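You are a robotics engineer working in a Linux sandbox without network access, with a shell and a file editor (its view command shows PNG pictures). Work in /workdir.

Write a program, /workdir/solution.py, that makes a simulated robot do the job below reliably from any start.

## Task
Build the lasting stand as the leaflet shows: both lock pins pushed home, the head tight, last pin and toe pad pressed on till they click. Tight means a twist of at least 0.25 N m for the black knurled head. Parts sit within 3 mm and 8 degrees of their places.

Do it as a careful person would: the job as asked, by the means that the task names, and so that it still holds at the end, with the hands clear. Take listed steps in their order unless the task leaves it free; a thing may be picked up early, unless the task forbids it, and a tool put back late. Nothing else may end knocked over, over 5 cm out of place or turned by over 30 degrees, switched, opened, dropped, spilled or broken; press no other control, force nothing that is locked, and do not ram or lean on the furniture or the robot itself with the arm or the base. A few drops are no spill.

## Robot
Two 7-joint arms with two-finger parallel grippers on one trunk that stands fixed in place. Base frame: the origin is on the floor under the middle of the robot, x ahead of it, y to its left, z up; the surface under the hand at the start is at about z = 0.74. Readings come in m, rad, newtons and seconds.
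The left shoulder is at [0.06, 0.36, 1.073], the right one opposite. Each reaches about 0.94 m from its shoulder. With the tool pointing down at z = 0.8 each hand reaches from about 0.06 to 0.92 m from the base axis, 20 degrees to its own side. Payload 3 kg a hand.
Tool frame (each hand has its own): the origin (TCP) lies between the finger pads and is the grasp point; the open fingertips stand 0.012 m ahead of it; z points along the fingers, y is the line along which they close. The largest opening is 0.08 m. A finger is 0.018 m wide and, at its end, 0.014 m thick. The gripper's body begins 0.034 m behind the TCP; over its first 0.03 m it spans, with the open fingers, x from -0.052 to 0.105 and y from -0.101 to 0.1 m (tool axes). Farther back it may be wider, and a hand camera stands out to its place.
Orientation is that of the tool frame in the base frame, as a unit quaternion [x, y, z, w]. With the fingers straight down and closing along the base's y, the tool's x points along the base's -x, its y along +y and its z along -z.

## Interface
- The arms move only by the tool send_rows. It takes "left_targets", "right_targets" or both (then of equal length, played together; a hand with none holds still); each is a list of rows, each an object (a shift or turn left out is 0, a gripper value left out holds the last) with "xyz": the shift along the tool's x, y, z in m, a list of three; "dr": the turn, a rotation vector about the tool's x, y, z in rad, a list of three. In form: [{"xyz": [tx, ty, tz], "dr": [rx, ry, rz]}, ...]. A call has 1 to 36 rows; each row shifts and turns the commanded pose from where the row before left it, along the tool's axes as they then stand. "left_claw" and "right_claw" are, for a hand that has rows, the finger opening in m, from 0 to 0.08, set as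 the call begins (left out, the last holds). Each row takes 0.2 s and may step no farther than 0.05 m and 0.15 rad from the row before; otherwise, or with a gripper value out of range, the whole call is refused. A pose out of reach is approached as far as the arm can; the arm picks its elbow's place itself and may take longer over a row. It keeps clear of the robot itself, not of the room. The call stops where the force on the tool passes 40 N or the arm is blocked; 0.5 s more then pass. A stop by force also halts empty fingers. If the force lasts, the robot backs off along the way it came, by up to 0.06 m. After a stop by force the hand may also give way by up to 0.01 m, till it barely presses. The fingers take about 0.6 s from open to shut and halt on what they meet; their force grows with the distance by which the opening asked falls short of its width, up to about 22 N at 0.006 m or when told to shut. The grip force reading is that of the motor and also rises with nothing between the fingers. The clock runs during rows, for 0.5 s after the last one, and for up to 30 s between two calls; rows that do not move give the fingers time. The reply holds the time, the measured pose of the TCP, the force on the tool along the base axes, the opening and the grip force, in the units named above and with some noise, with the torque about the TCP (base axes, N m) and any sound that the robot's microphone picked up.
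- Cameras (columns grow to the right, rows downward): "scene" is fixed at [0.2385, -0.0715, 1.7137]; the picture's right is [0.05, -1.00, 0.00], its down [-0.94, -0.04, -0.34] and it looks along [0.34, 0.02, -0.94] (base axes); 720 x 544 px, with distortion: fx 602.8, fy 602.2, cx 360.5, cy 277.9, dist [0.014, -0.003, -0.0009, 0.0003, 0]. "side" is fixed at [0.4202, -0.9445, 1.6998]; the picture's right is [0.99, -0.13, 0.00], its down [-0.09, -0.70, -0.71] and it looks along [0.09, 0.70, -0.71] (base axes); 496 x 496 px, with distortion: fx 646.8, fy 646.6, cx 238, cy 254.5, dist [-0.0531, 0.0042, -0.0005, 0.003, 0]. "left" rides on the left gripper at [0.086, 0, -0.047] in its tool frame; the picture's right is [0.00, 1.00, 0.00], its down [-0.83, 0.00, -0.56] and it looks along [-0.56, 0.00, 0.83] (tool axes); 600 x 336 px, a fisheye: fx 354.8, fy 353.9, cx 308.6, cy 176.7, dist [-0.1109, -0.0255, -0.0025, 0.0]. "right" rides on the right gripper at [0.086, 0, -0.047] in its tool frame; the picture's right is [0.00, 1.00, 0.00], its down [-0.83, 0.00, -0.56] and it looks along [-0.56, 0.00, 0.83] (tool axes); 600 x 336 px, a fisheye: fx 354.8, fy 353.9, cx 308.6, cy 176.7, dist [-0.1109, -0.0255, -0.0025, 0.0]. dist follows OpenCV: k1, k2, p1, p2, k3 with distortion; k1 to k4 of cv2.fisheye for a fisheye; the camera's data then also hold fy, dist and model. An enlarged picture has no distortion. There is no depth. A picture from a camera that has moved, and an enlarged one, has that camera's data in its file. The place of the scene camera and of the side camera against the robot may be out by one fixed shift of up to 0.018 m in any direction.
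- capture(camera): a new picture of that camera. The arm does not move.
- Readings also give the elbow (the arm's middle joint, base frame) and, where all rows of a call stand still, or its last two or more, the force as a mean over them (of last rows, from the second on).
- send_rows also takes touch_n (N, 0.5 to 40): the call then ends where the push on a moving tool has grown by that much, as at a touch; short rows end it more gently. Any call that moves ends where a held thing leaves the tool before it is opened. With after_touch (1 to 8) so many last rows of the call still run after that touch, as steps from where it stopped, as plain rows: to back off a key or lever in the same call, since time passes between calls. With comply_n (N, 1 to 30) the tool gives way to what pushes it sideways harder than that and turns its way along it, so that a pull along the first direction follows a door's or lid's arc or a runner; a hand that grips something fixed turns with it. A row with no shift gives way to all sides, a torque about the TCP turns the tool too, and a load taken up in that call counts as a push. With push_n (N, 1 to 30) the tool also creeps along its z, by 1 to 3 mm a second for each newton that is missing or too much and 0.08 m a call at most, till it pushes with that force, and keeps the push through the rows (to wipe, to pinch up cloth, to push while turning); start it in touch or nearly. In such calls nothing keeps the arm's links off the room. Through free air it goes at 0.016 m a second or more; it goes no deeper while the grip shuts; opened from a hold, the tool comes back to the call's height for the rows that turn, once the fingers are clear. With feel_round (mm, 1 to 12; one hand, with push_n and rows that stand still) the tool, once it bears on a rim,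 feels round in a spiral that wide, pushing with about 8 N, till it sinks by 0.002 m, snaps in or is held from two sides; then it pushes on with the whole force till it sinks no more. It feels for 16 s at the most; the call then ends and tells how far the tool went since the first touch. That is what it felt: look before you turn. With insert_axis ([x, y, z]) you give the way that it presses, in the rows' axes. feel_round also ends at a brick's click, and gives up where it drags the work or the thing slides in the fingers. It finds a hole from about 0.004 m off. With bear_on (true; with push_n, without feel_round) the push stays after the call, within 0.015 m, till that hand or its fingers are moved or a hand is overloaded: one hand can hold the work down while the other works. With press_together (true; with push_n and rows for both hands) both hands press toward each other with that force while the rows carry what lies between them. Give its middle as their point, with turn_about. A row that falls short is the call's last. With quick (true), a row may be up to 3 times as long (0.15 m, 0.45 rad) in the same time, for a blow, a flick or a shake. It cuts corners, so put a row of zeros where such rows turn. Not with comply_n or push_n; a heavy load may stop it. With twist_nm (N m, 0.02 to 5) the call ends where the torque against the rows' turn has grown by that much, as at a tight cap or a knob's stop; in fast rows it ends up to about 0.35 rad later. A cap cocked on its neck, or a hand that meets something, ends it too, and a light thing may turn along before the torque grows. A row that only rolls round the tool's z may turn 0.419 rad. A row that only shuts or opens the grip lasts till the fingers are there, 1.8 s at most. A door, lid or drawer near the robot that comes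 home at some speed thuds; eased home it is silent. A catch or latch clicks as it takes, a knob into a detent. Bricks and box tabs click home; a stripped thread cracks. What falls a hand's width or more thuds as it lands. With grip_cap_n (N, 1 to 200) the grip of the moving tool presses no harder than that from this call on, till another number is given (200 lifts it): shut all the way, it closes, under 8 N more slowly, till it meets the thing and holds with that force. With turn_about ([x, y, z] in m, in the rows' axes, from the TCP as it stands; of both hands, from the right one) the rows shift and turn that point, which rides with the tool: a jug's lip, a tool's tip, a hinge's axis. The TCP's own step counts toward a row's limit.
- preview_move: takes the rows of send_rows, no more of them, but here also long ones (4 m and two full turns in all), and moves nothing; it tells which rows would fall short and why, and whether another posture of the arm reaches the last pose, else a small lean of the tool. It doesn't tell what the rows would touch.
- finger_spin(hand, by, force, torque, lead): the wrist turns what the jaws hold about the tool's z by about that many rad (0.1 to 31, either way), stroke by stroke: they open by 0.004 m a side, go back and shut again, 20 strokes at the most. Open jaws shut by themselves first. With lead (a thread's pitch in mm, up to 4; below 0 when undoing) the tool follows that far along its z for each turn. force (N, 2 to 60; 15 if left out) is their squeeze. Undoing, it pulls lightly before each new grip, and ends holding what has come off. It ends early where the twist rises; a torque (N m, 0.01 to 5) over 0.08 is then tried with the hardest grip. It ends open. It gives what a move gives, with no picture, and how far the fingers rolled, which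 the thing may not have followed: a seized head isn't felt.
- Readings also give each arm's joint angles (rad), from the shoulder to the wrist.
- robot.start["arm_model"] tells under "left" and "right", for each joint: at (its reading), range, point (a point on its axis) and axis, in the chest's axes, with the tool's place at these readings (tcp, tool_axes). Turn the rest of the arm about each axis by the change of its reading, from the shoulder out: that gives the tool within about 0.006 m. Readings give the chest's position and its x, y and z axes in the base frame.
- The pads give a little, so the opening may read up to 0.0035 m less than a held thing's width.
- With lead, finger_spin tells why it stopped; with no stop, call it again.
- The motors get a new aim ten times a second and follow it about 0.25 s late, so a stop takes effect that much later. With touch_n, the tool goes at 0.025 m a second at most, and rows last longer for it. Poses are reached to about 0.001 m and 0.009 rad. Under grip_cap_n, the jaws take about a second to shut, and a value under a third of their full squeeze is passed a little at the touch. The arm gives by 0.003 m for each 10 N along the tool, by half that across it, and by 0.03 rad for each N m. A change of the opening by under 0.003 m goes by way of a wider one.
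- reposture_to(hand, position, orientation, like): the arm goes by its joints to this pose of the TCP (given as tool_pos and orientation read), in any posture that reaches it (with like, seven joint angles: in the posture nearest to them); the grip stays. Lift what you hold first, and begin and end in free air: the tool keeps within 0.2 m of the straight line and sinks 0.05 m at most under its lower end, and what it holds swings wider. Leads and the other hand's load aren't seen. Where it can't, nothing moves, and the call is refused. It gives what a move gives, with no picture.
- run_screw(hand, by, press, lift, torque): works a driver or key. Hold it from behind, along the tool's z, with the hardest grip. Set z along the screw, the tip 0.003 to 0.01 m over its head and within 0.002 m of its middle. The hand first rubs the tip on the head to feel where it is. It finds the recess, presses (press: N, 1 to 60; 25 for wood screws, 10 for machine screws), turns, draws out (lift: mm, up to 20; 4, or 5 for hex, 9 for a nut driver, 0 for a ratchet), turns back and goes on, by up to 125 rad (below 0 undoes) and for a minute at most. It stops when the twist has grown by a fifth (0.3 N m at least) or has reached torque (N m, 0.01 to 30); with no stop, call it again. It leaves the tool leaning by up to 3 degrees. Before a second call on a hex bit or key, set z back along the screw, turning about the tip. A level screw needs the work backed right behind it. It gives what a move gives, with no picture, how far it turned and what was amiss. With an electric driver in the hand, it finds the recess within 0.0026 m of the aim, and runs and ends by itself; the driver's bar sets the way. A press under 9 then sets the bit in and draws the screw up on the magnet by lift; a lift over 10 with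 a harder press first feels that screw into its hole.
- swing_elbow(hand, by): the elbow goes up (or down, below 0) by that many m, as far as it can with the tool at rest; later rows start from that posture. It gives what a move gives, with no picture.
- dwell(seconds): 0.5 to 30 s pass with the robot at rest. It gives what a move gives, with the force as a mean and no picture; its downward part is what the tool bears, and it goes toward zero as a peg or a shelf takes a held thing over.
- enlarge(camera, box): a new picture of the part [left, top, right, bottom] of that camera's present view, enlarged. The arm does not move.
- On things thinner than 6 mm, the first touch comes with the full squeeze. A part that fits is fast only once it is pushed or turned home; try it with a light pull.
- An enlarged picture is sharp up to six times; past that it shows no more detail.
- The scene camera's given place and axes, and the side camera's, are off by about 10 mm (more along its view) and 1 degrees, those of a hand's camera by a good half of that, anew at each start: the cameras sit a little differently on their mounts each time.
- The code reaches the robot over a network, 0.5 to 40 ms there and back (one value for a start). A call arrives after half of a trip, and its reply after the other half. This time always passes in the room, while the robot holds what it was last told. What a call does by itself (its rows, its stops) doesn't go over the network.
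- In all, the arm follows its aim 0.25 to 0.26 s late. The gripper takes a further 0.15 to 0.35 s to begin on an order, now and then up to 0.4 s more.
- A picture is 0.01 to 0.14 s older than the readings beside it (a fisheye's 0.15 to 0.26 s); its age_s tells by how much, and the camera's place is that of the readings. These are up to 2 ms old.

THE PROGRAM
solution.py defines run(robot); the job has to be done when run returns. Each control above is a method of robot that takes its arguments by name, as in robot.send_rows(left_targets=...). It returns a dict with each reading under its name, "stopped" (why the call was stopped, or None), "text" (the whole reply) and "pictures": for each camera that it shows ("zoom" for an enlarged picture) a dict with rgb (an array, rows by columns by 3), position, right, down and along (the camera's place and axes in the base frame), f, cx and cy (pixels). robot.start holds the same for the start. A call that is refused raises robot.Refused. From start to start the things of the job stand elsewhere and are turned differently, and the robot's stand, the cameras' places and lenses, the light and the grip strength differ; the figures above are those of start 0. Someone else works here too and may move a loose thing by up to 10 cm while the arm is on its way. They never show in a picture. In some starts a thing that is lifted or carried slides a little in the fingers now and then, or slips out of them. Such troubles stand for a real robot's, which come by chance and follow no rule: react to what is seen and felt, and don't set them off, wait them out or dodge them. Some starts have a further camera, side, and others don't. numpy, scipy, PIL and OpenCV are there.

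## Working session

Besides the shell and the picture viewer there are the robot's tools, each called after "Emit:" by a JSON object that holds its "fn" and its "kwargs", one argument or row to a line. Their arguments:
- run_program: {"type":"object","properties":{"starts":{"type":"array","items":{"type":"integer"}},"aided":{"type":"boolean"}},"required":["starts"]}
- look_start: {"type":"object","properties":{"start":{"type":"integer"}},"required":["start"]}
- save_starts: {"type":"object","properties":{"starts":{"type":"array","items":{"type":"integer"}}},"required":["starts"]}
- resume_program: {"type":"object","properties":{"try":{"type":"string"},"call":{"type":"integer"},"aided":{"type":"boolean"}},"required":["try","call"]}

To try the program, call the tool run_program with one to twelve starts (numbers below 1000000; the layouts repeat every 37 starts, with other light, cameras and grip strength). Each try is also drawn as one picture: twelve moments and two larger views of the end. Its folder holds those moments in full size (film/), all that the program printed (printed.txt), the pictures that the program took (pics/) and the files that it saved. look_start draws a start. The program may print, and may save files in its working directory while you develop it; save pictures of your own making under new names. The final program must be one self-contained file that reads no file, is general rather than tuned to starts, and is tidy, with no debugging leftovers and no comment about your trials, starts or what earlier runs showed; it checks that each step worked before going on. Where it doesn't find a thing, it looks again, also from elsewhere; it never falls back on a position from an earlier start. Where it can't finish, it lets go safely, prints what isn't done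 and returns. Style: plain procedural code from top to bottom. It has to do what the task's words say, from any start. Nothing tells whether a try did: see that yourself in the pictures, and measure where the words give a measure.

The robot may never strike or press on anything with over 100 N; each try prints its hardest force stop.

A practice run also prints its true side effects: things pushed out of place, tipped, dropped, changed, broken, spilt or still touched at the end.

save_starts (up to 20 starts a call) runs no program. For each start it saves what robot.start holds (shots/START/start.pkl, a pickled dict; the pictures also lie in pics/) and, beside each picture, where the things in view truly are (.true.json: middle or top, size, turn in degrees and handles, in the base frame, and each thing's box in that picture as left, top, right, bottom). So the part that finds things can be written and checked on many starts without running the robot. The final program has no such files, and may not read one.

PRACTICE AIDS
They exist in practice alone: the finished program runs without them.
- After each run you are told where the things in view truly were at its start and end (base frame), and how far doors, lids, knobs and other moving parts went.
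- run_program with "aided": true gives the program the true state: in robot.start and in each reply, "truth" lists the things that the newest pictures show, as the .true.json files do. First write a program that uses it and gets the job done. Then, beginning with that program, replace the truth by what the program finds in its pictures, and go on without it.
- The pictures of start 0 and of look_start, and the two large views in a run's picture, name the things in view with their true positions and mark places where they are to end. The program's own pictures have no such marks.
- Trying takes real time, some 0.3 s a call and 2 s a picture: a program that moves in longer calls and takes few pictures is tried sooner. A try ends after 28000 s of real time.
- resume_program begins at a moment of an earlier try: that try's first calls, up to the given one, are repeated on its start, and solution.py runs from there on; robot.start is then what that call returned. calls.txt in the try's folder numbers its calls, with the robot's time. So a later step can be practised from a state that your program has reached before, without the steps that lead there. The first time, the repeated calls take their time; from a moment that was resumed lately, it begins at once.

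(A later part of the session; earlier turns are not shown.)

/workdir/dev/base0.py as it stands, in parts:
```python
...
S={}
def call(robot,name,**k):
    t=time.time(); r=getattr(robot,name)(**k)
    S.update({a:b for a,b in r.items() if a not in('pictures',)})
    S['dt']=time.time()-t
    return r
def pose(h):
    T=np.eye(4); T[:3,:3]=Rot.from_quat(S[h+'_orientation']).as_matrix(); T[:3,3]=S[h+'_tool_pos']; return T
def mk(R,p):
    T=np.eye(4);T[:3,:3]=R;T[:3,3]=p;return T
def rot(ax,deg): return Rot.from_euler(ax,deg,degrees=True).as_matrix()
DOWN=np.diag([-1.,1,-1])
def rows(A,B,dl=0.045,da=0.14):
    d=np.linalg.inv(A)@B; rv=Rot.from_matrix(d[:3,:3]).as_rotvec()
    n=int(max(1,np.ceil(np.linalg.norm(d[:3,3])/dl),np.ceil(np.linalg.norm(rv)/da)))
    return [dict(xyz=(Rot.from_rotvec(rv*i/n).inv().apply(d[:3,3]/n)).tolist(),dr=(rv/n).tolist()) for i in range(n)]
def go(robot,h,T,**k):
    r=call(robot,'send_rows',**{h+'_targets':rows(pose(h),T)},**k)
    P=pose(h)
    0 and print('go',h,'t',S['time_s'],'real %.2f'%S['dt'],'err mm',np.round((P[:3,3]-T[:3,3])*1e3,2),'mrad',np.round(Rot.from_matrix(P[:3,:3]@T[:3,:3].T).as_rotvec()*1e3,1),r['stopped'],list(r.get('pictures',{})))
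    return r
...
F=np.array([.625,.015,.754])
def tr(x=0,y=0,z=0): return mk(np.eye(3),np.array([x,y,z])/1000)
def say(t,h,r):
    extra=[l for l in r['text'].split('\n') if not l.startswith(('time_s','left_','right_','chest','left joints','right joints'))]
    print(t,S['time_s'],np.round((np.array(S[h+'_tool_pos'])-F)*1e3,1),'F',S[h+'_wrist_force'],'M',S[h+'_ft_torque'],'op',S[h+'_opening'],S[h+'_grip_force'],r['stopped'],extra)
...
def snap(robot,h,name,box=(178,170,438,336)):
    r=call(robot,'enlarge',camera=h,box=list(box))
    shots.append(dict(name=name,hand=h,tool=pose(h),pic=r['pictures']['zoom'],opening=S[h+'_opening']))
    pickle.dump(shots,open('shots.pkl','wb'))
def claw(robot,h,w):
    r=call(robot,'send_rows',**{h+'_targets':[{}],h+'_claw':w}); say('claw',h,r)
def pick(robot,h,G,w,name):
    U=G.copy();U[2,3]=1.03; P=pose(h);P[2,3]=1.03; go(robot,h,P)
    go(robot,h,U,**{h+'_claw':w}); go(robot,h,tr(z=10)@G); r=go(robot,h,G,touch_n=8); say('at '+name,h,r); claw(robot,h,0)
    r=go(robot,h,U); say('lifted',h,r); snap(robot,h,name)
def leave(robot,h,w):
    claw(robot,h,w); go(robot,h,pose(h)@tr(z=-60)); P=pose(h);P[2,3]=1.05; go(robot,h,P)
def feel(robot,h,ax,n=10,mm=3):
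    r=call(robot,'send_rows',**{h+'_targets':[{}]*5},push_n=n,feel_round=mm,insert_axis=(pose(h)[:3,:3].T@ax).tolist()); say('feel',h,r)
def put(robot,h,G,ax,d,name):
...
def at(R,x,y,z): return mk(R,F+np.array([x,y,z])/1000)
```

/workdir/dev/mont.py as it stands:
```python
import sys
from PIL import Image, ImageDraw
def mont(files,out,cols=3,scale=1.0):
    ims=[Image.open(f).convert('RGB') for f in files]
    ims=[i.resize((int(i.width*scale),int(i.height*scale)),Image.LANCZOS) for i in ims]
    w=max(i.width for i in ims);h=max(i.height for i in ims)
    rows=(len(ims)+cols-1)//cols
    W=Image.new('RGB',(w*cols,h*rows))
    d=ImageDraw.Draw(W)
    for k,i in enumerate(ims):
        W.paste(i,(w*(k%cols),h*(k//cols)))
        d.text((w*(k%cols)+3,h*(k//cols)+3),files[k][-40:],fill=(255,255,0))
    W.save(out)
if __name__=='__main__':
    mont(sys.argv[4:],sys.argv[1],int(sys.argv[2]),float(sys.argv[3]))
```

Emit:
{"fn": "run_program", "kwargs": {
  "starts": [0],
  "aided": true
}}

```text
start 0: the program ran to its end; ended at 165 s after 91 calls; force stops 1, the hardest at 40 N; side effects: none; picture: runs/007_start0/film.png
truly, at the start (base frame, m): steel column middle [0.467, 0.146, 0.823], turned 48.0 degrees; red lock pin middle [0.525, -0.22, 0.765], turned -90.0 degrees; yellow tack holder middle [0.601, 0.175, 0.765], turned 82.0 degrees; brass height ring middle [0.472, 0.282, 0.76], turned -149.0 degrees; blue toe arm middle [0.474, -0.007, 0.775], turned -74.0 degrees; square toe post middle [0.69, -0.23, 0.801], turned -90.0 degrees; white lock pin middle [0.52, -0.29, 0.765], turned -90.0 degrees; black knurled head middle [0.628, -0.218, 0.77], turned -131.0 degrees; steel last pin middle [0.69, -0.33, 0.792], turned -90.0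 degrees; rubber toe pad middle [0.55, -0.376, 0.763], turned 124.0 degrees; green cast foot middle [0.625, -0.029, 0.785], turned -90.0 degrees; stand kit board middle [0.605, -0.03, 0.759], turned -90.0 degrees; black heel top piece middle [0.708, -0.457, 0.759], turned 0.0 degrees; orange heel lift middle [0.703, -0.538, 0.758], turned 0.0 degrees; left-foot cork filler middle [0.814, -0.456, 0.757], turned 0.0 degrees; stand leaflet middle [0.938, 0.101, 0.873], turned -79.0 degrees
truly, at the end (base frame, m): steel column middle [0.558, 0.173, 0.772], turned 118.0 degrees; red lock pin middle [0.606, 0.016, 0.8], turned -94.0 degrees; yellow tack holder middle [0.603, 0.174, 0.765], turned 83.0 degrees; brass height ring middle [0.625, 0.016, 0.822], turned -149.0 degrees; blue toe arm middle [0.623, -0.094, 0.811], turned -91.0 degrees; square toe post middle [0.69, -0.23, 0.801], turned -90.0 degrees; white lock pin middle [0.52, -0.29, 0.765], turned -90.0 degrees; black knurled head middle [0.628, -0.218, 0.77], turned -131.0 degrees; steel last pin middle [0.69, -0.33, 0.792], turned -90.0 degrees; rubber toe pad middle [0.55, -0.376, 0.763], turned 124.0 degrees; black heel top piece middle [0.708, -0.457, 0.759], turned 0.0 degrees; orange heel lift middle [0.703, -0.538, 0.758], turned 0.0 degrees; left-foot cork filler middle [0.814, -0.456, 0.757], turned 0.0 degrees; stand kit board middle [0.605, -0.03, 0.759], turned -90.0 degrees; cream heel lift middle [0.783, -0.538, 0.758], turned 0.0 degrees
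ed one ['the left tool went since the first touch: [-0.0005, 0.0072, -0.04]', 'stops so far: 1, the hardest at 40 N', 'stopped in row 5 (left hand): it sank and bears again, or is held from two sides; the commanded pose is now the measured one']
claw 103.2 [-0.4 36.3 34.3] F [0.1, 0.2, 0.0] M [0.0, 0.0, 0.0] op 0.0451 0.1 None ['stops so far: 1, the hardest at 40 N']
at ring 115.6 [-153.7  266.7   14.5] F [-0.3, -0.2, 1.0] M [0.03, 0.02, 0.01] op 0.0601 0.0 None ['stops so far: 1, the hardest at 40 N']
claw 117.2 [-153.5  266.9   14.4] F [-0.2, 0.1, 0.5] M [-0.04, 0.01, -0.03] op 0.0393 22.3 None ['stops so far: 1, the hardest at 40 N']
lifted 119.1 [-154.6  267.2  274.4] F [0.5, -0.3, -1.0] M [0.01, -0.03, -0.03] op 0.0393 22.4 None ['stops so far: 1, the hardest at 40 N']
goal [  0.   0. 130.]
over 125.5 [1.0e-01 1.2e+00 1.8e+02] F [-0.7, 0.2, -1.1] M [-0.02, 0.04, -0.01] op 0.0393 22.2 None ['stops so far: 1, the hardest at 40 N']
touch 128.1 [ -0.5   0.2 128.2] F [0.7, 0.1, -0.1] M [0.0, 0.0, 0.01] op 0.0393 21.9 None ['stops so far: 1, the hardest at 40 N']
claw 129.2 [ -0.5   0.2 128.1] F [-0.3, 0.0, 0.1] M [-0.02, 0.02, -0.02] op 0.0604 0.0 None ['stops so far: 1, the hardest at 40 N']
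at arm 137.2 [-151.2  -23.    13.9] F [0.5, -0.3, 0.0] M [0.0, -0.02, 0.01] op 0.0445 0.0 None ['stops so far: 1, the hardest at 40 N']
claw 138.9 [-151.2  -22.7   13.5] F [-0.1, -0.2, -0.2] M [-0.03, -0.03, -0.02] op 0.0219 21.3 None ['stops so far: 1, the hardest at 40 N']
lifted 140.8 [-150.1  -22.1  275.3] F [-0.2, 0.6, -2.3] M [0.05, -0.02, 0.02] op 0.0219 22.0 None ['stops so far: 1, the hardest at 40 N']
goal [  0. -75. 139.]
over 145.0 [  0.5 -75.5 179. ] F [-0.4, -0.5, -1.8] M [0.09, 0.02, 0.0] op 0.0219 21.6 None ['stops so far: 1, the hardest at 40 N']
touch 147.3 [ -0.9 -75.  137.6] F [0.0, 0.2, -3.6] M [0.06, 0.0, -0.04] op 0.0219 22.0 None ['stops so far: 1, the hardest at 40 N']
feel 157.6 [ -1.5 -74.6  62.3] F [0.0, -0.9, -1.0] M [0.04, 0.01, 0.05] op 0.0219 22.3 stopped in row 5 (left hand): it sank and bears again, or is held from two sides; the commanded pose is now the measured one ['the left tool went since the first touch: [-0.0011, 0.0001, -0.0238]', 'stops so far: 1, the hardest at 40 N', 'stopped in row 5 (left hand): it sank and bears again, or is held from two sides; the commanded pose is now the measured one']
claw 158.7 [ -1.5 -74.6  62.4] F [1.0, 1.2, -0.2] M [0.05, -0.02, 0.01] op 0.0446 0.0 None ['stops so far: 1, the hardest at 40 N']
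```

```bash
cd /workdir; d=$(ls -d runs/* | tail -1); cp $d/shots.pkl dev/held0.pkl; python3 dev/mont.py /tmp/m.png 4 0.7 $(ls $d/pics/*.png | grep -v 000_); tail -3 $d/calls.txt
```

```text
89 161.7 s send_rows
90 164.7 s send_rows
91 164.7 s capture
```

View /tmp/m.png

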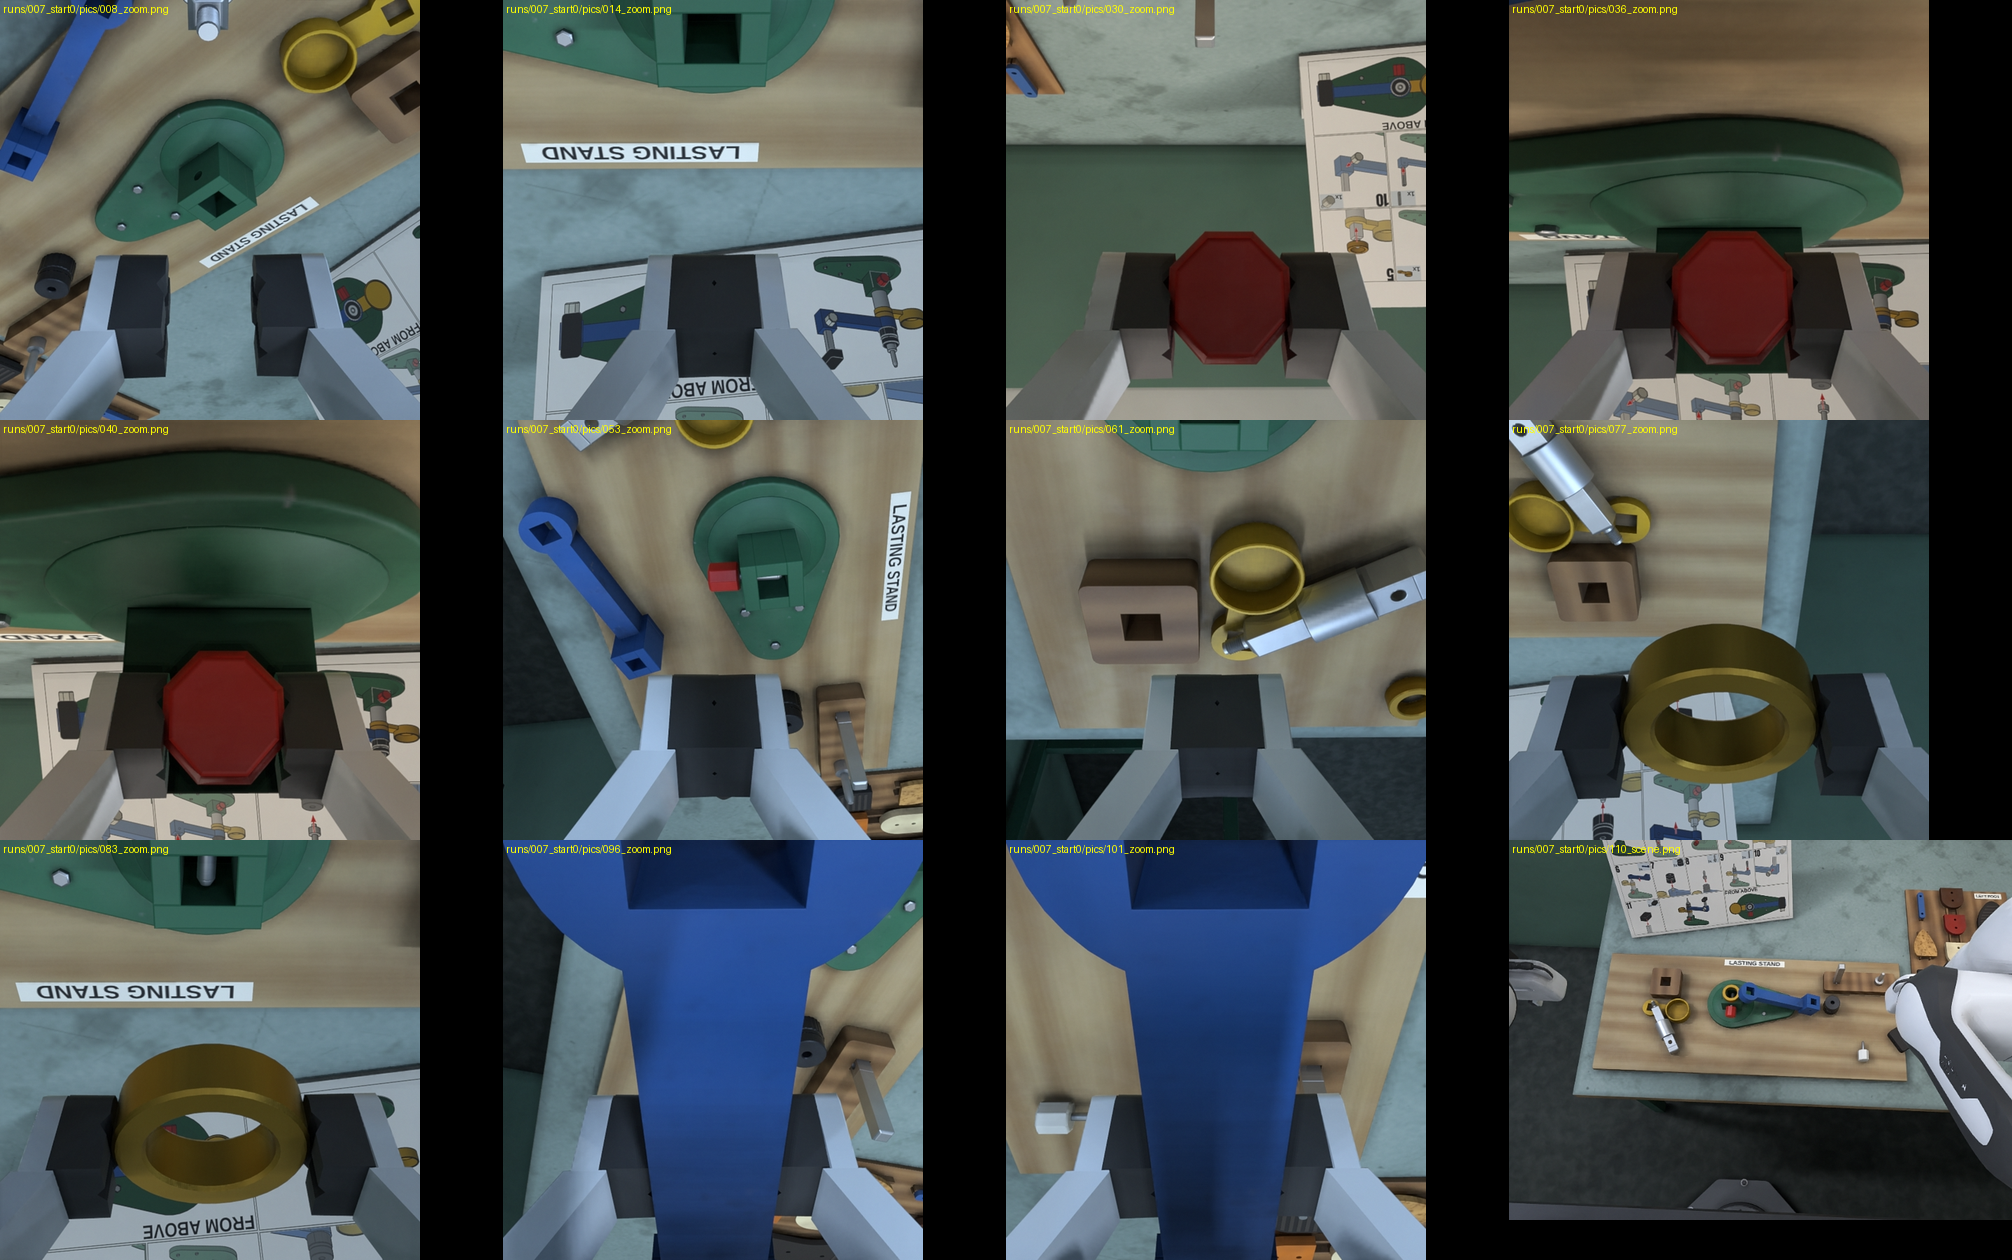

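```bash
cd /workdir; head -24 runs/007_start0/printed.txt | cut -c1-420; head -16 runs/007_start0/calls.txt; cat runs/007_start0/pics/008_zoom.json
```

```text
at column 5.3 [-157.8  131.3  113.6] F [0.4, -0.8, 0.2] M [0.0, 0.01, -0.01] op 0.0402 0.0 None []
claw 6.6 [-157.8  131.3  113.4] F [-0.6, -1.1, 0.6] M [0.01, 0.01, 0.0] op 0.0179 21.5 None []
lifted 8.0 [-159.1  131.8  275.6] F [0.1, 0.1, -0.6] M [-0.04, 0.01, -0.02] op 0.0078 0.0 None ['heard: thud']
goal [  0.   0. 135.]
over 12.3 [  0.2   0.2 179.7] F [-0.8, 0.7, 1.0] M [0.01, -0.03, 0.01] op 0.0 17.4 None []
touch 14.8 [-1.000e-01 -5.000e-01  1.332e+02] F [0.1, 0.0, -0.6] M [-0.02, 0.0, 0.0] op 0.0 17.0 None []
feel 31.3 [-5.1 -9.8 74.2] F [2.9, 1.3, 6.5] M [0.04, 0.03, -0.05] op 0.0 17.3 None ['the left tool went since the first touch: [-0.0051, -0.0094, 0.0]']
claw 33.1 [ -5.4 -10.3  74.2] F [0.6, 0.9, -0.2] M [0.0, -0.01, 0.02] op 0.0401 0.0 None []
at red 43.0 [-120.5 -234.2   16.2] F [-0.3, -0.7, -0.9] M [0.0, -0.01, 0.02] op 0.0401 0.2 None []
claw 44.1 [-120.6 -234.    15.8] F [-1.5, -0.8, -0.1] M [0.01, -0.05, 0.0] op 0.0216 22.5 None []
lifted 46.5 [-120.1 -236.9  274. ] F [0.8, 0.0, -0.1] M [0.04, 0.02, 0.01] op 0.0216 22.0 None []
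goal [-39.   0.  51.]
over 51.8 [-77.4   0.3  50.8] F [-0.4, 0.5, -1.0] M [0.01, 0.03, 0.0] op 0.0216 22.1 None []
touch 53.0 [-72.1  -0.3  50.3] F [-0.6, 0.2, 0.3] M [-0.04, 0.04, -0.04] op 0.0216 21.9 stopped in row 1 (right hand): the force on the tool changed by as much as was asked; the commanded pose now lies on the row's line, as far along as the tool got ["stopped in row 1 (right hand): the force on the tool changed by as much as was asked; the commanded pose now lies on the row's line, as far along as the tool got"]
feel 59.3 [-37.9   1.   53. ] F [-1.7, -0.9, -1.0] M [0.0, 0.0, 0.0] op 0.0216 21.8 stopped in row 5 (right hand): it sank and bears again, or is held from two sides; the commanded pose is now the measured one ['the right tool went since the first touch: [0.034, 0.0013, 0.0024]', 'stopped in row 5 (right hand): it sank and bears again, or is held from two sides; the commanded pose is now the measured one']
claw 60.5 [-37.9   1.   53. ] F [-0.8, 0.0, 0.5] M [-0.02, 0.02, 0.0] op 0.0408 0.0 None []
at holder 72.0 [-23.1 167.3  39.7] F [0.4, 0.5, 1.3] M [0.03, 0.01, -0.01] op 0.0454 0.1 stopped in row 1 (left hand): the force on the tool changed by as much as was asked; the commanded pose now lies on the row's line, as far along as the tool got ['stops so far: 1, the hardest at 40 N', "stopped in row 1 (left hand): the force on the tool changed by as much as was asked; the commanded pose now lies on the row's li
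claw 73.3 [-22.8 167.4  40.6] F [0.4, 0.4, 4.4] M [0.04, 0.02, 0.02] op 0.0003 16.6 None ['stops so far: 1, the hardest at 40 N']
lifted 75.1 [-23.4 168.  274.3] F [-0.1, 0.6, -0.3] M [-0.01, -0.01, 0.0] op 0.0003 16.7 None ['stops so far: 1, the hardest at 40 N']
goal [  0.  29. 116.]
over 84.2 [ -0.4  28.8 178.6] F [-0.5, 0.8, 0.0] M [0.0, 0.0, 0.0] op 0.0003 17.2 None ['stops so far: 1, the hardest at 40 N']
touch 87.3 [1.000e-01 2.890e+01 1.134e+02] F [0.0, -0.1, -0.9] M [-0.02, 0.01, -0.03] op 0.0003 17.0 None ['stops so far: 1, the hardest at 40 N']
feel 102.1 [-0.3 36.3 34.3] F [-0.3, -0.4, 1.2] M [0.0, -0.04, -0.04] op 0.0003 17.6 stopped in row 5 (left hand): it sank and bears again, or is held from two sides; the commanded pose is now the measured one ['the left tool went since the first touch: [-0.0005, 0.0072, -0.04]', 'stops so far: 1, the hardest at 40 N', 'stopped in row 5 (left hand): it sank and bears again, or is held from two sides; the commanded po
claw 103.2 [-0.4 36.3 34.3] F [0.1, 0.2, 0.0] M [0.0, 0.0, 0.0] op 0.0451 0.1 None ['stops so far: 1, the hardest at 40 N']
1 1.3 s send_rows
2 3.0 s send_rows
3 4.3 s send_rows
4 5.3 s send_rows
5 6.6 s send_rows
6 8.0 s send_rows
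7 8.0 s enlarge
8 9.1 s send_rows
9 10.6 s send_rows
10 11.6 s dwell
11 12.3 s send_rows
12 12.4 s enlarge
13 14.8 s send_rows
14 31.3 s send_rows
15 33.1 s send_rows
16 34.0 s send_rows
{"position": [0.4021, 0.2045, 1.0772], "right": [0.6719, 0.7406, 0.0039], "down": [0.6104, -0.5568, 0.5635], "along": [0.4194, -0.3762, -0.8261], "f": 683.8, "cx": 301.3, "cy": 122.3, "age_s": 0.192}
```

```bash
cd /workdir; python3 - <<'E'
s=open('dev/base0.py').read()
old=s[s.index('def pick('):s.index('def leave(')]
new='''def pick(robot,h,G,w,name):
    U=G.copy();U[2,3]=1.03; P=pose(h);P[2,3]=1.03; go(robot,h,P)
    go(robot,h,U,**{h+'_claw':w}); go(robot,h,tr(z=10)@G); r=go(robot,h,G,touch_n=8); say('at '+name,h,r); claw(robot,h,0)
    r=call(robot,'send_rows',**{h+'_targets':rows(pose(h),U,.012)}); say('lifted',h,r); snap(robot,h,name)
    if S[h+'_grip_force']<18 or S[h+'_opening']<.005:
        for i in range(3): r=call(robot,'dwell',seconds=.5); say('lost',h,r); snap(robot,h,name,(100,0,500,336))
        raise SystemExit
'''
open('dev/base0.py','w').write(s.replace(old,new))
t=open('solution.py').read()
open('solution.py','w').write(t.replace(old,new))
E
```

```text
(no output)
```

Emit:
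{"fn": "run_program", "kwargs": {
  "starts": [0,37],
  "aided": true
}}

```text
start 0: the program ran to its end; ended at 96 s after 50 calls; force stops 1, the hardest at 43 N; side effects: none; picture: runs/008_start0/film.png
truly, at the start (base frame, m): steel column middle [0.467, 0.146, 0.823], turned 48.0 degrees; red lock pin middle [0.525, -0.22, 0.765], turned -90.0 degrees; yellow tack holder middle [0.601, 0.175, 0.765], turned 82.0 degrees; brass height ring middle [0.472, 0.282, 0.76], turned -149.0 degrees; blue toe arm middle [0.474, -0.007, 0.775], turned -74.0 degrees; square toe post middle [0.69, -0.23, 0.801], turned -90.0 degrees; white lock pin middle [0.52, -0.29, 0.765], turned -90.0 degrees; black knurled head middle [0.628, -0.218, 0.77], turned -131.0 degrees; steel last pin middle [0.69, -0.33, 0.792], turned -90.0 degrees; rubber toe pad middle [0.55, -0.376, 0.763], turned 124.0 degrees; green cast foot middle [0.625, -0.029, 0.785], turned -90.0 degrees; stand kit board middle [0.605, -0.03, 0.759], turned -90.0 degrees; black heel top piece middle [0.708, -0.457, 0.759], turned 0.0 degrees; orange heel lift middle [0.703, -0.538, 0.758], turned 0.0 degrees; left-foot cork filler middle [0.814, -0.456, 0.757], turned 0.0 degrees; stand leaflet middle [0.938, 0.101, 0.873], turned -79.0 degrees
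truly, at the end (base frame, m): steel column middle [0.501, 0.12, 0.823], turned 57.0 degrees; red lock pin middle [0.612, 0.012, 0.8], turned -92.0 degrees; yellow tack holder middle [0.601, 0.175, 0.765], turned 82.0 degrees; brass height ring middle [0.472, 0.282, 0.76], turned -149.0 degrees; blue toe arm middle [0.474, -0.007, 0.775], turned -74.0 degrees; square toe post middle [0.69, -0.23, 0.801], turned -90.0 degrees; white lock pin middle [0.52, -0.29, 0.765], turned -90.0 degrees; black knurled head middle [0.628, -0.218, 0.77], turned -131.0 degrees; steel last pin middle [0.69, -0.33, 0.792], turned -90.0 degrees; rubber toe pad middle [0.55, -0.376, 0.763], turned 124.0 degrees; green cast foot middle [0.632, -0.033, 0.785], turned -91.0 degrees; stand kit board middle [0.605, -0.03, 0.759], turned -90.0 degrees; black heel top piece middle [0.708, -0.457, 0.759], turned 0.0 degrees; stand leaflet middle [0.938, 0.101, 0.873], turned -79.0 degrees; orange heel lift middle [0.703, -0.538, 0.758], turned 0.0 degrees; left-foot cork filler middle [0.814, -0.456, 0.757], turned 0.0 degrees
] M [-0.03, -0.02, -0.02] op 0.04 0.1 None []
at red 49.5 [-119.6 -234.6   16. ] F [-1.3, 0.4, 0.5] M [0.01, -0.05, 0.0] op 0.0399 0.1 None []
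claw 50.6 [-119.5 -234.5   16. ] F [0.5, -0.3, 0.4] M [-0.07, -0.03, 0.01] op 0.021 21.5 None []
lifted 55.5 [-120.9 -233.9  276. ] F [0.1, 0.7, -0.2] M [0.01, 0.01, -0.04] op 0.021 21.2 None []
goal [-39.   0.  51.]
over 61.0 [-77.3   0.8  51.1] F [0.5, 0.4, 0.2] M [0.0, 0.03, -0.03] op 0.021 22.4 None []
touch 62.2 [-70.4  -0.2  51.3] F [0.2, -0.4, -0.1] M [0.01, 0.03, 0.03] op 0.021 21.4 stopped in row 1 (right hand): the force on the tool changed by as much as was asked; the commanded pose now lies on the row's line, as far along as the tool got ["stopped in row 1 (right hand): the force on the tool changed by as much as was asked; the commanded pose now lies on the row's line, as far along as the tool got"]
feel 73.4 [-29.9  -3.7  51. ] F [-0.6, -0.2, -0.8] M [-0.02, -0.02, -0.03] op 0.021 22.0 stopped in row 5 (right hand): it sank and bears again, or is held from two sides; the commanded pose is now the measured one ['the right tool went since the first touch: [0.008, -0.0045, -0.0008]', 'stopped in row 5 (right hand): it sank and bears again, or is held from two sides; the commanded pose is now the measured one']
claw 74.6 [-29.9  -3.7  50.9] F [1.0, 0.4, 0.6] M [-0.03, 0.0, 0.02] op 0.0406 0.1 None []
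at holder 86.3 [-21.6 168.1  36.9] F [-0.6, 0.6, 3.3] M [0.01, -0.09, -0.01] op 0.0446 0.1 stopped in row 1 (left hand): the force on the tool changed by as much as was asked; the commanded pose now lies on the row's line, as far along as the tool got ['stops so far: 1, the hardest at 43 N', "stopped in row 1 (left hand): the force on the tool changed by as much as was asked; the commanded pose now lies on the row's line, as far along as the tool got"]
claw 88.2 [-21.9 168.   36.9] F [0.6, -0.1, 0.3] M [-0.04, 0.01, 0.02] op 0.0002 17.1 None ['stops so far: 1, the hardest at 43 N']
lifted 92.7 [-25.3 167.6 277. ] F [-0.1, -0.2, -0.5] M [0.02, 0.01, -0.01] op 0.0002 16.4 None ['stops so far: 1, the hardest at 43 N']
lost 93.8 [-25.3 167.6 277.5] F [-0.1, -0.2, -0.5] M [-0.01, -0.01, 0.01] op 0.0002 17.2 None ['stops so far: 1, the hardest at 43 N']
lost 94.8 [-25.3 167.6 277.4] F [-0.4, 0.4, -0.4] M [0.01, 0.03, -0.02] op 0.0002 16.4 None ['stops so far: 1, the hardest at 43 N']
lost 95.9 [-25.3 167.6 277.4] F [-0.2, -0.8, 0.3] M [-0.03, 0.02, -0.04] op 0.0002 16.9 None ['stops so far: 1, the hardest at 43 N']

start 37: the program ran to its end; ended at 96 s after 50 calls; force stops 1, the hardest at 40 N; side effects: none; picture: runs/008_start37/film.png
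truly, at the start (base frame, m): steel column middle [0.467, 0.146, 0.823], turned 48.0 degrees; red lock pin middle [0.525, -0.22, 0.765], turned -90.0 degrees; yellow tack holder middle [0.601, 0.175, 0.765], turned 82.0 degrees; brass height ring middle [0.472, 0.282, 0.76], turned -149.0 degrees; blue toe arm middle [0.474, -0.007, 0.775], turned -74.0 degrees; square toe post middle [0.69, -0.23, 0.801], turned -90.0 degrees; white lock pin middle [0.52, -0.29, 0.765], turned -90.0 degrees; black knurled head middle [0.628, -0.218, 0.77], turned -131.0 degrees; steel last pin middle [0.69, -0.33, 0.792], turned -90.0 degrees; rubber toe pad middle [0.55, -0.376, 0.763], turned 124.0 degrees; black heel top piece middle [0.708, -0.457, 0.759], turned 0.0 degrees; orange heel lift middle [0.703, -0.538, 0.758], turned 0.0 degrees; left-foot cork filler middle [0.814, -0.456, 0.757], turned 0.0 degrees; cream heel lift middle [0.783, -0.538, 0.758], turned 0.0 degrees; stand kit board middle [0.605, -0.03, 0.759], turned -90.0 degrees; green cast foot middle [0.625, -0.029, 0.785], turned -90.0 degrees
truly, at the end (base frame, m): steel column middle [0.502, 0.121, 0.823], turned 58.0 degrees; red lock pin middle [0.611, 0.013, 0.8], turned -91.0 degrees; yellow tack holder middle [0.601, 0.175, 0.765], turned 82.0 degrees; brass height ring middle [0.472, 0.282, 0.76], turned -149.0 degrees; blue toe arm middle [0.474, -0.007, 0.775], turned -74.0 degrees; square toe post middle [0.69, -0.23, 0.801], turned -90.0 degrees; white lock pin middle [0.52, -0.29, 0.765], turned -90.0 degrees; black knurled head middle [0.628, -0.218, 0.77], turned -131.0 degrees; steel last pin middle [0.69, -0.33, 0.792], turned -90.0 degrees; rubber toe pad middle [0.55, -0.376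, 0.763], turned 124.0 degrees; green cast foot middle [0.63, -0.031, 0.785], turned -91.0 degrees; stand kit board middle [0.605, -0.03, 0.759], turned -90.0 degrees; black heel top piece middle [0.708, -0.457, 0.759], turned 0.0 degrees; stand leaflet middle [0.938, 0.101, 0.873], turned -79.0 degrees; orange heel lift middle [0.703, -0.538, 0.758], turned 0.0 degrees; left-foot cork filler middle [0.814, -0.456, 0.757], turned 0.0 degrees
.6] F [-0.2, -0.6, 0.6] M [0.03, 0.05, -0.01] op 0.04 0.1 None []
at red 49.3 [-121.5 -234.1   15.6] F [-0.1, -0.1, -1.1] M [0.01, 0.0, -0.01] op 0.0399 0.1 None []
claw 50.4 [-121.7 -234.4   15.2] F [-0.2, -0.9, -0.3] M [0.02, 0.04, 0.0] op 0.0211 40.2 None []
lifted 55.3 [-121.9 -232.3  277.2] F [-0.6, -0.8, -0.3] M [0.0, -0.01, 0.0] op 0.0211 40.0 None []
goal [-39.   0.  51.]
over 60.4 [-76.7  -0.1  50.6] F [0.0, -0.3, -0.2] M [0.0, 0.0, 0.01] op 0.0211 39.9 None []
touch 62.9 [-41.    0.   50.1] F [0.0, 2.6, -0.8] M [-0.01, 0.01, 0.09] op 0.0211 39.8 stopped in row 1 (right hand): the force on the tool changed by as much as was asked; the commanded pose now lies on the row's line, as far along as the tool got ["stopped in row 1 (right hand): the force on the tool changed by as much as was asked; the commanded pose now lies on the row's line, as far along as the tool got"]
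feel 72.8 [-34.3  -2.1  50.6] F [-1.6, 0.3, -0.2] M [-0.03, 0.02, -0.01] op 0.0211 39.8 stopped in row 5 (right hand): it sank and bears again, or is held from two sides; the commanded pose is now the measured one ['the right tool went since the first touch: [0.0068, -0.0019, 0.0006]', 'stopped in row 5 (right hand): it sank and bears again, or is held from two sides; the commanded pose is now the measured one']
claw 73.8 [-34.2  -2.1  50.7] F [0.4, -0.6, -0.5] M [0.02, 0.02, -0.01] op 0.0403 0.1 None []
at holder 86.5 [-25.3 168.9  37.3] F [0.3, -0.5, 1.8] M [0.0, -0.07, 0.01] op 0.0449 0.0 stopped in row 1 (left hand): the force on the tool changed by as much as was asked; the commanded pose now lies on the row's line, as far along as the tool got ['stops so far: 1, the hardest at 40 N', "stopped in row 1 (left hand): the force on the tool changed by as much as was asked; the commanded pose now lies on the row's line, as far along as the tool got"]
claw 88.1 [-25.1 168.6  36.7] F [0.0, 0.1, -0.1] M [-0.02, -0.04, 0.02] op 0.0 30.8 None ['stops so far: 1, the hardest at 40 N']
lifted 92.6 [-23.3 168.8 277.1] F [-0.4, -0.9, -0.2] M [0.0, 0.02, 0.01] op 0.0 31.3 None ['stops so far: 1, the hardest at 40 N']
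lost 93.7 [-23.4 168.8 276.8] F [0.5, 1.6, 0.3] M [-0.01, 0.01, -0.03] op 0.0 30.9 None ['stops so far: 1, the hardest at 40 N']
lost 94.7 [-23.4 168.8 276.8] F [0.2, -0.1, -0.5] M [0.02, 0.01, 0.0] op 0.0 31.3 None ['stops so far: 1, the hardest at 40 N']
lost 95.7 [-23.4 168.8 276.8] F [-0.3, -0.8, 0.0] M [0.0, 0.0, 0.01] op 0.0 30.5 None ['stops so far: 1, the hardest at 40 N']
```

```bash
cd /workdir; ls -ld --time-style=full-iso runs/*/solution.py runs/*/film.png| tail -6; cut -c1-330 $(ls -d runs/* | tail -1)/printed.txt
```

```text
-rw-r--r-- 1 agent agent 1434983 1970-01-01 00:00:00.000000000 +0000 runs/007_start0/film.png
-rw-r--r-- 1 agent agent    4320 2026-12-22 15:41:55.746634284 +0000 runs/007_start0/solution.py
-rw-r--r-- 1 agent agent 1450361 1970-01-01 00:00:00.000000000 +0000 runs/008_start0/film.png
-rw-r--r-- 1 agent agent    4560 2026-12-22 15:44:40.242834212 +0000 runs/008_start0/solution.py
-rw-r--r-- 1 agent agent 1580614 1970-01-01 00:00:00.000000000 +0000 runs/008_start37/film.png
-rw-r--r-- 1 agent agent    4560 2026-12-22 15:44:40.010818886 +0000 runs/008_start37/solution.py
at column 4.9 [-158.6  131.3  113.3] F [0.2, 0.1, 0.4] M [0.03, 0.03, 0.05] op 0.0401 0.1 None []
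claw 6.2 [-158.6  131.3  113.2] F [0.4, 0.3, -0.4] M [-0.01, 0.02, 0.01] op 0.0179 39.7 None []
lifted 9.6 [-159.1  131.5  274.6] F [-0.3, 0.0, -5.5] M [0.01, 0.0, 0.04] op 0.0179 40.4 None []
goal [  0.   0. 135.]
over 14.3 [  0.3  -0.4 181.3] F [0.7, -0.3, 0.0] M [-0.03, 0.01, -0.01] op 0.0002 31.6 None []
touch 16.8 [ -0.4   0.3 133.9] F [0.2, 0.6, 0.4] M [0.02, 0.0, 0.0] op 0.0002 30.9 None []
feel 37.3 [-2.  -3.3 74.2] F [5.6, -3.3, 6.2] M [-0.1, 0.01, 0.12] op 0.0002 30.9 None ['the left tool went since the first touch: [-0.0025, -0.0038, 0.0]']
claw 38.9 [-2.  -3.6 74.6] F [-0.2, -0.6, 0.6] M [0.03, 0.05, -0.01] op 0.04 0.1 None []
at red 49.3 [-121.5 -234.1   15.6] F [-0.1, -0.1, -1.1] M [0.01, 0.0, -0.01] op 0.0399 0.1 None []
claw 50.4 [-121.7 -234.4   15.2] F [-0.2, -0.9, -0.3] M [0.02, 0.04, 0.0] op 0.0211 40.2 None []
lifted 55.3 [-121.9 -232.3  277.2] F [-0.6, -0.8, -0.3] M [0.0, -0.01, 0.0] op 0.0211 40.0 None []
goal [-39.   0.  51.]
over 60.4 [-76.7  -0.1  50.6] F [0.0, -0.3, -0.2] M [0.0, 0.0, 0.01] op 0.0211 39.9 None []
touch 62.9 [-41.    0.   50.1] F [0.0, 2.6, -0.8] M [-0.01, 0.01, 0.09] op 0.0211 39.8 stopped in row 1 (right hand): the force on the tool changed by as much as was asked; the commanded pose now lies on the row's line, as far along as the tool got ["stopped in row 1 (right hand): the force on the tool changed by as much as was 
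feel 72.8 [-34.3  -2.1  50.6] F [-1.6, 0.3, -0.2] M [-0.03, 0.02, -0.01] op 0.0211 39.8 stopped in row 5 (right hand): it sank and bears again, or is held from two sides; the commanded pose is now the measured one ['the right tool went since the first touch: [0.0068, -0.0019, 0.0006]', 'stopped in row 5 (right hand): it sank and
claw 73.8 [-34.2  -2.1  50.7] F [0.4, -0.6, -0.5] M [0.02, 0.02, -0.01] op 0.0403 0.1 None []
at holder 86.5 [-25.3 168.9  37.3] F [0.3, -0.5, 1.8] M [0.0, -0.07, 0.01] op 0.0449 0.0 stopped in row 1 (left hand): the force on the tool changed by as much as was asked; the commanded pose now lies on the row's line, as far along as the tool got ['stops so far: 1, the hardest at 40 N', "stopped in row 1 (left hand): the forc
claw 88.1 [-25.1 168.6  36.7] F [0.0, 0.1, -0.1] M [-0.02, -0.04, 0.02] op 0.0 30.8 None ['stops so far: 1, the hardest at 40 N']
lifted 92.6 [-23.3 168.8 277.1] F [-0.4, -0.9, -0.2] M [0.0, 0.02, 0.01] op 0.0 31.3 None ['stops so far: 1, the hardest at 40 N']
lost 93.7 [-23.4 168.8 276.8] F [0.5, 1.6, 0.3] M [-0.01, 0.01, -0.03] op 0.0 30.9 None ['stops so far: 1, the hardest at 40 N']
lost 94.7 [-23.4 168.8 276.8] F [0.2, -0.1, -0.5] M [0.02, 0.01, 0.0] op 0.0 31.3 None ['stops so far: 1, the hardest at 40 N']
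lost 95.7 [-23.4 168.8 276.8] F [-0.3, -0.8, 0.0] M [0.0, 0.0, 0.01] op 0.0 30.5 None ['stops so far: 1, the hardest at 40 N']
```

```bash
cd /workdir; head -12 runs/008_start37/calls.txt; cat dev/base0.py > solution.py; cat >> solution.py <<'E'
def run(robot):
    global F
    S.update(robot.start); D=[0,0,-1]
    h='left'
    T={t['name']:t for t in robot.start['truth']}
    c=T['steel column']; F=np.array(T['stand kit board']['centre'])+[.02,.045,-.005]
    G=mk(rot('z',(c['yaw']+45)%90-45)@DOWN,np.array(c['centre'])+[0,0,.044])
    pick(robot,h,G,.04,'column')
    U=pose(h)
    for k in range(3):
      for W in (at(DOWN,0,0,276),U):
        r=go(robot,h,W); say('carry',h,r)
        if S['left_grip_force']<15 or S['left_opening']<.01:
            r=call(robot,'dwell',seconds=1); say('after',h,r); snap(robot,h,'x',(50,0,550,336)); return
      snap(robot,h,'x')
    go(robot,h,tr(z=10)@G); r=go(robot,h,tr(z=-2)@G,touch_n=4); say('down',h,r); print(G[2,3]-F[2]); leave(robot,h,.04)
E
```

```text
1 1.0 s send_rows
2 2.7 s send_rows
3 4.0 s send_rows
4 4.9 s send_rows
5 6.2 s send_rows
6 9.6 s send_rows
7 9.6 s enlarge
8 11.4 s send_rows
9 12.6 s send_rows
10 13.6 s dwell
11 14.3 s send_rows
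12 14.4 s enlarge
```

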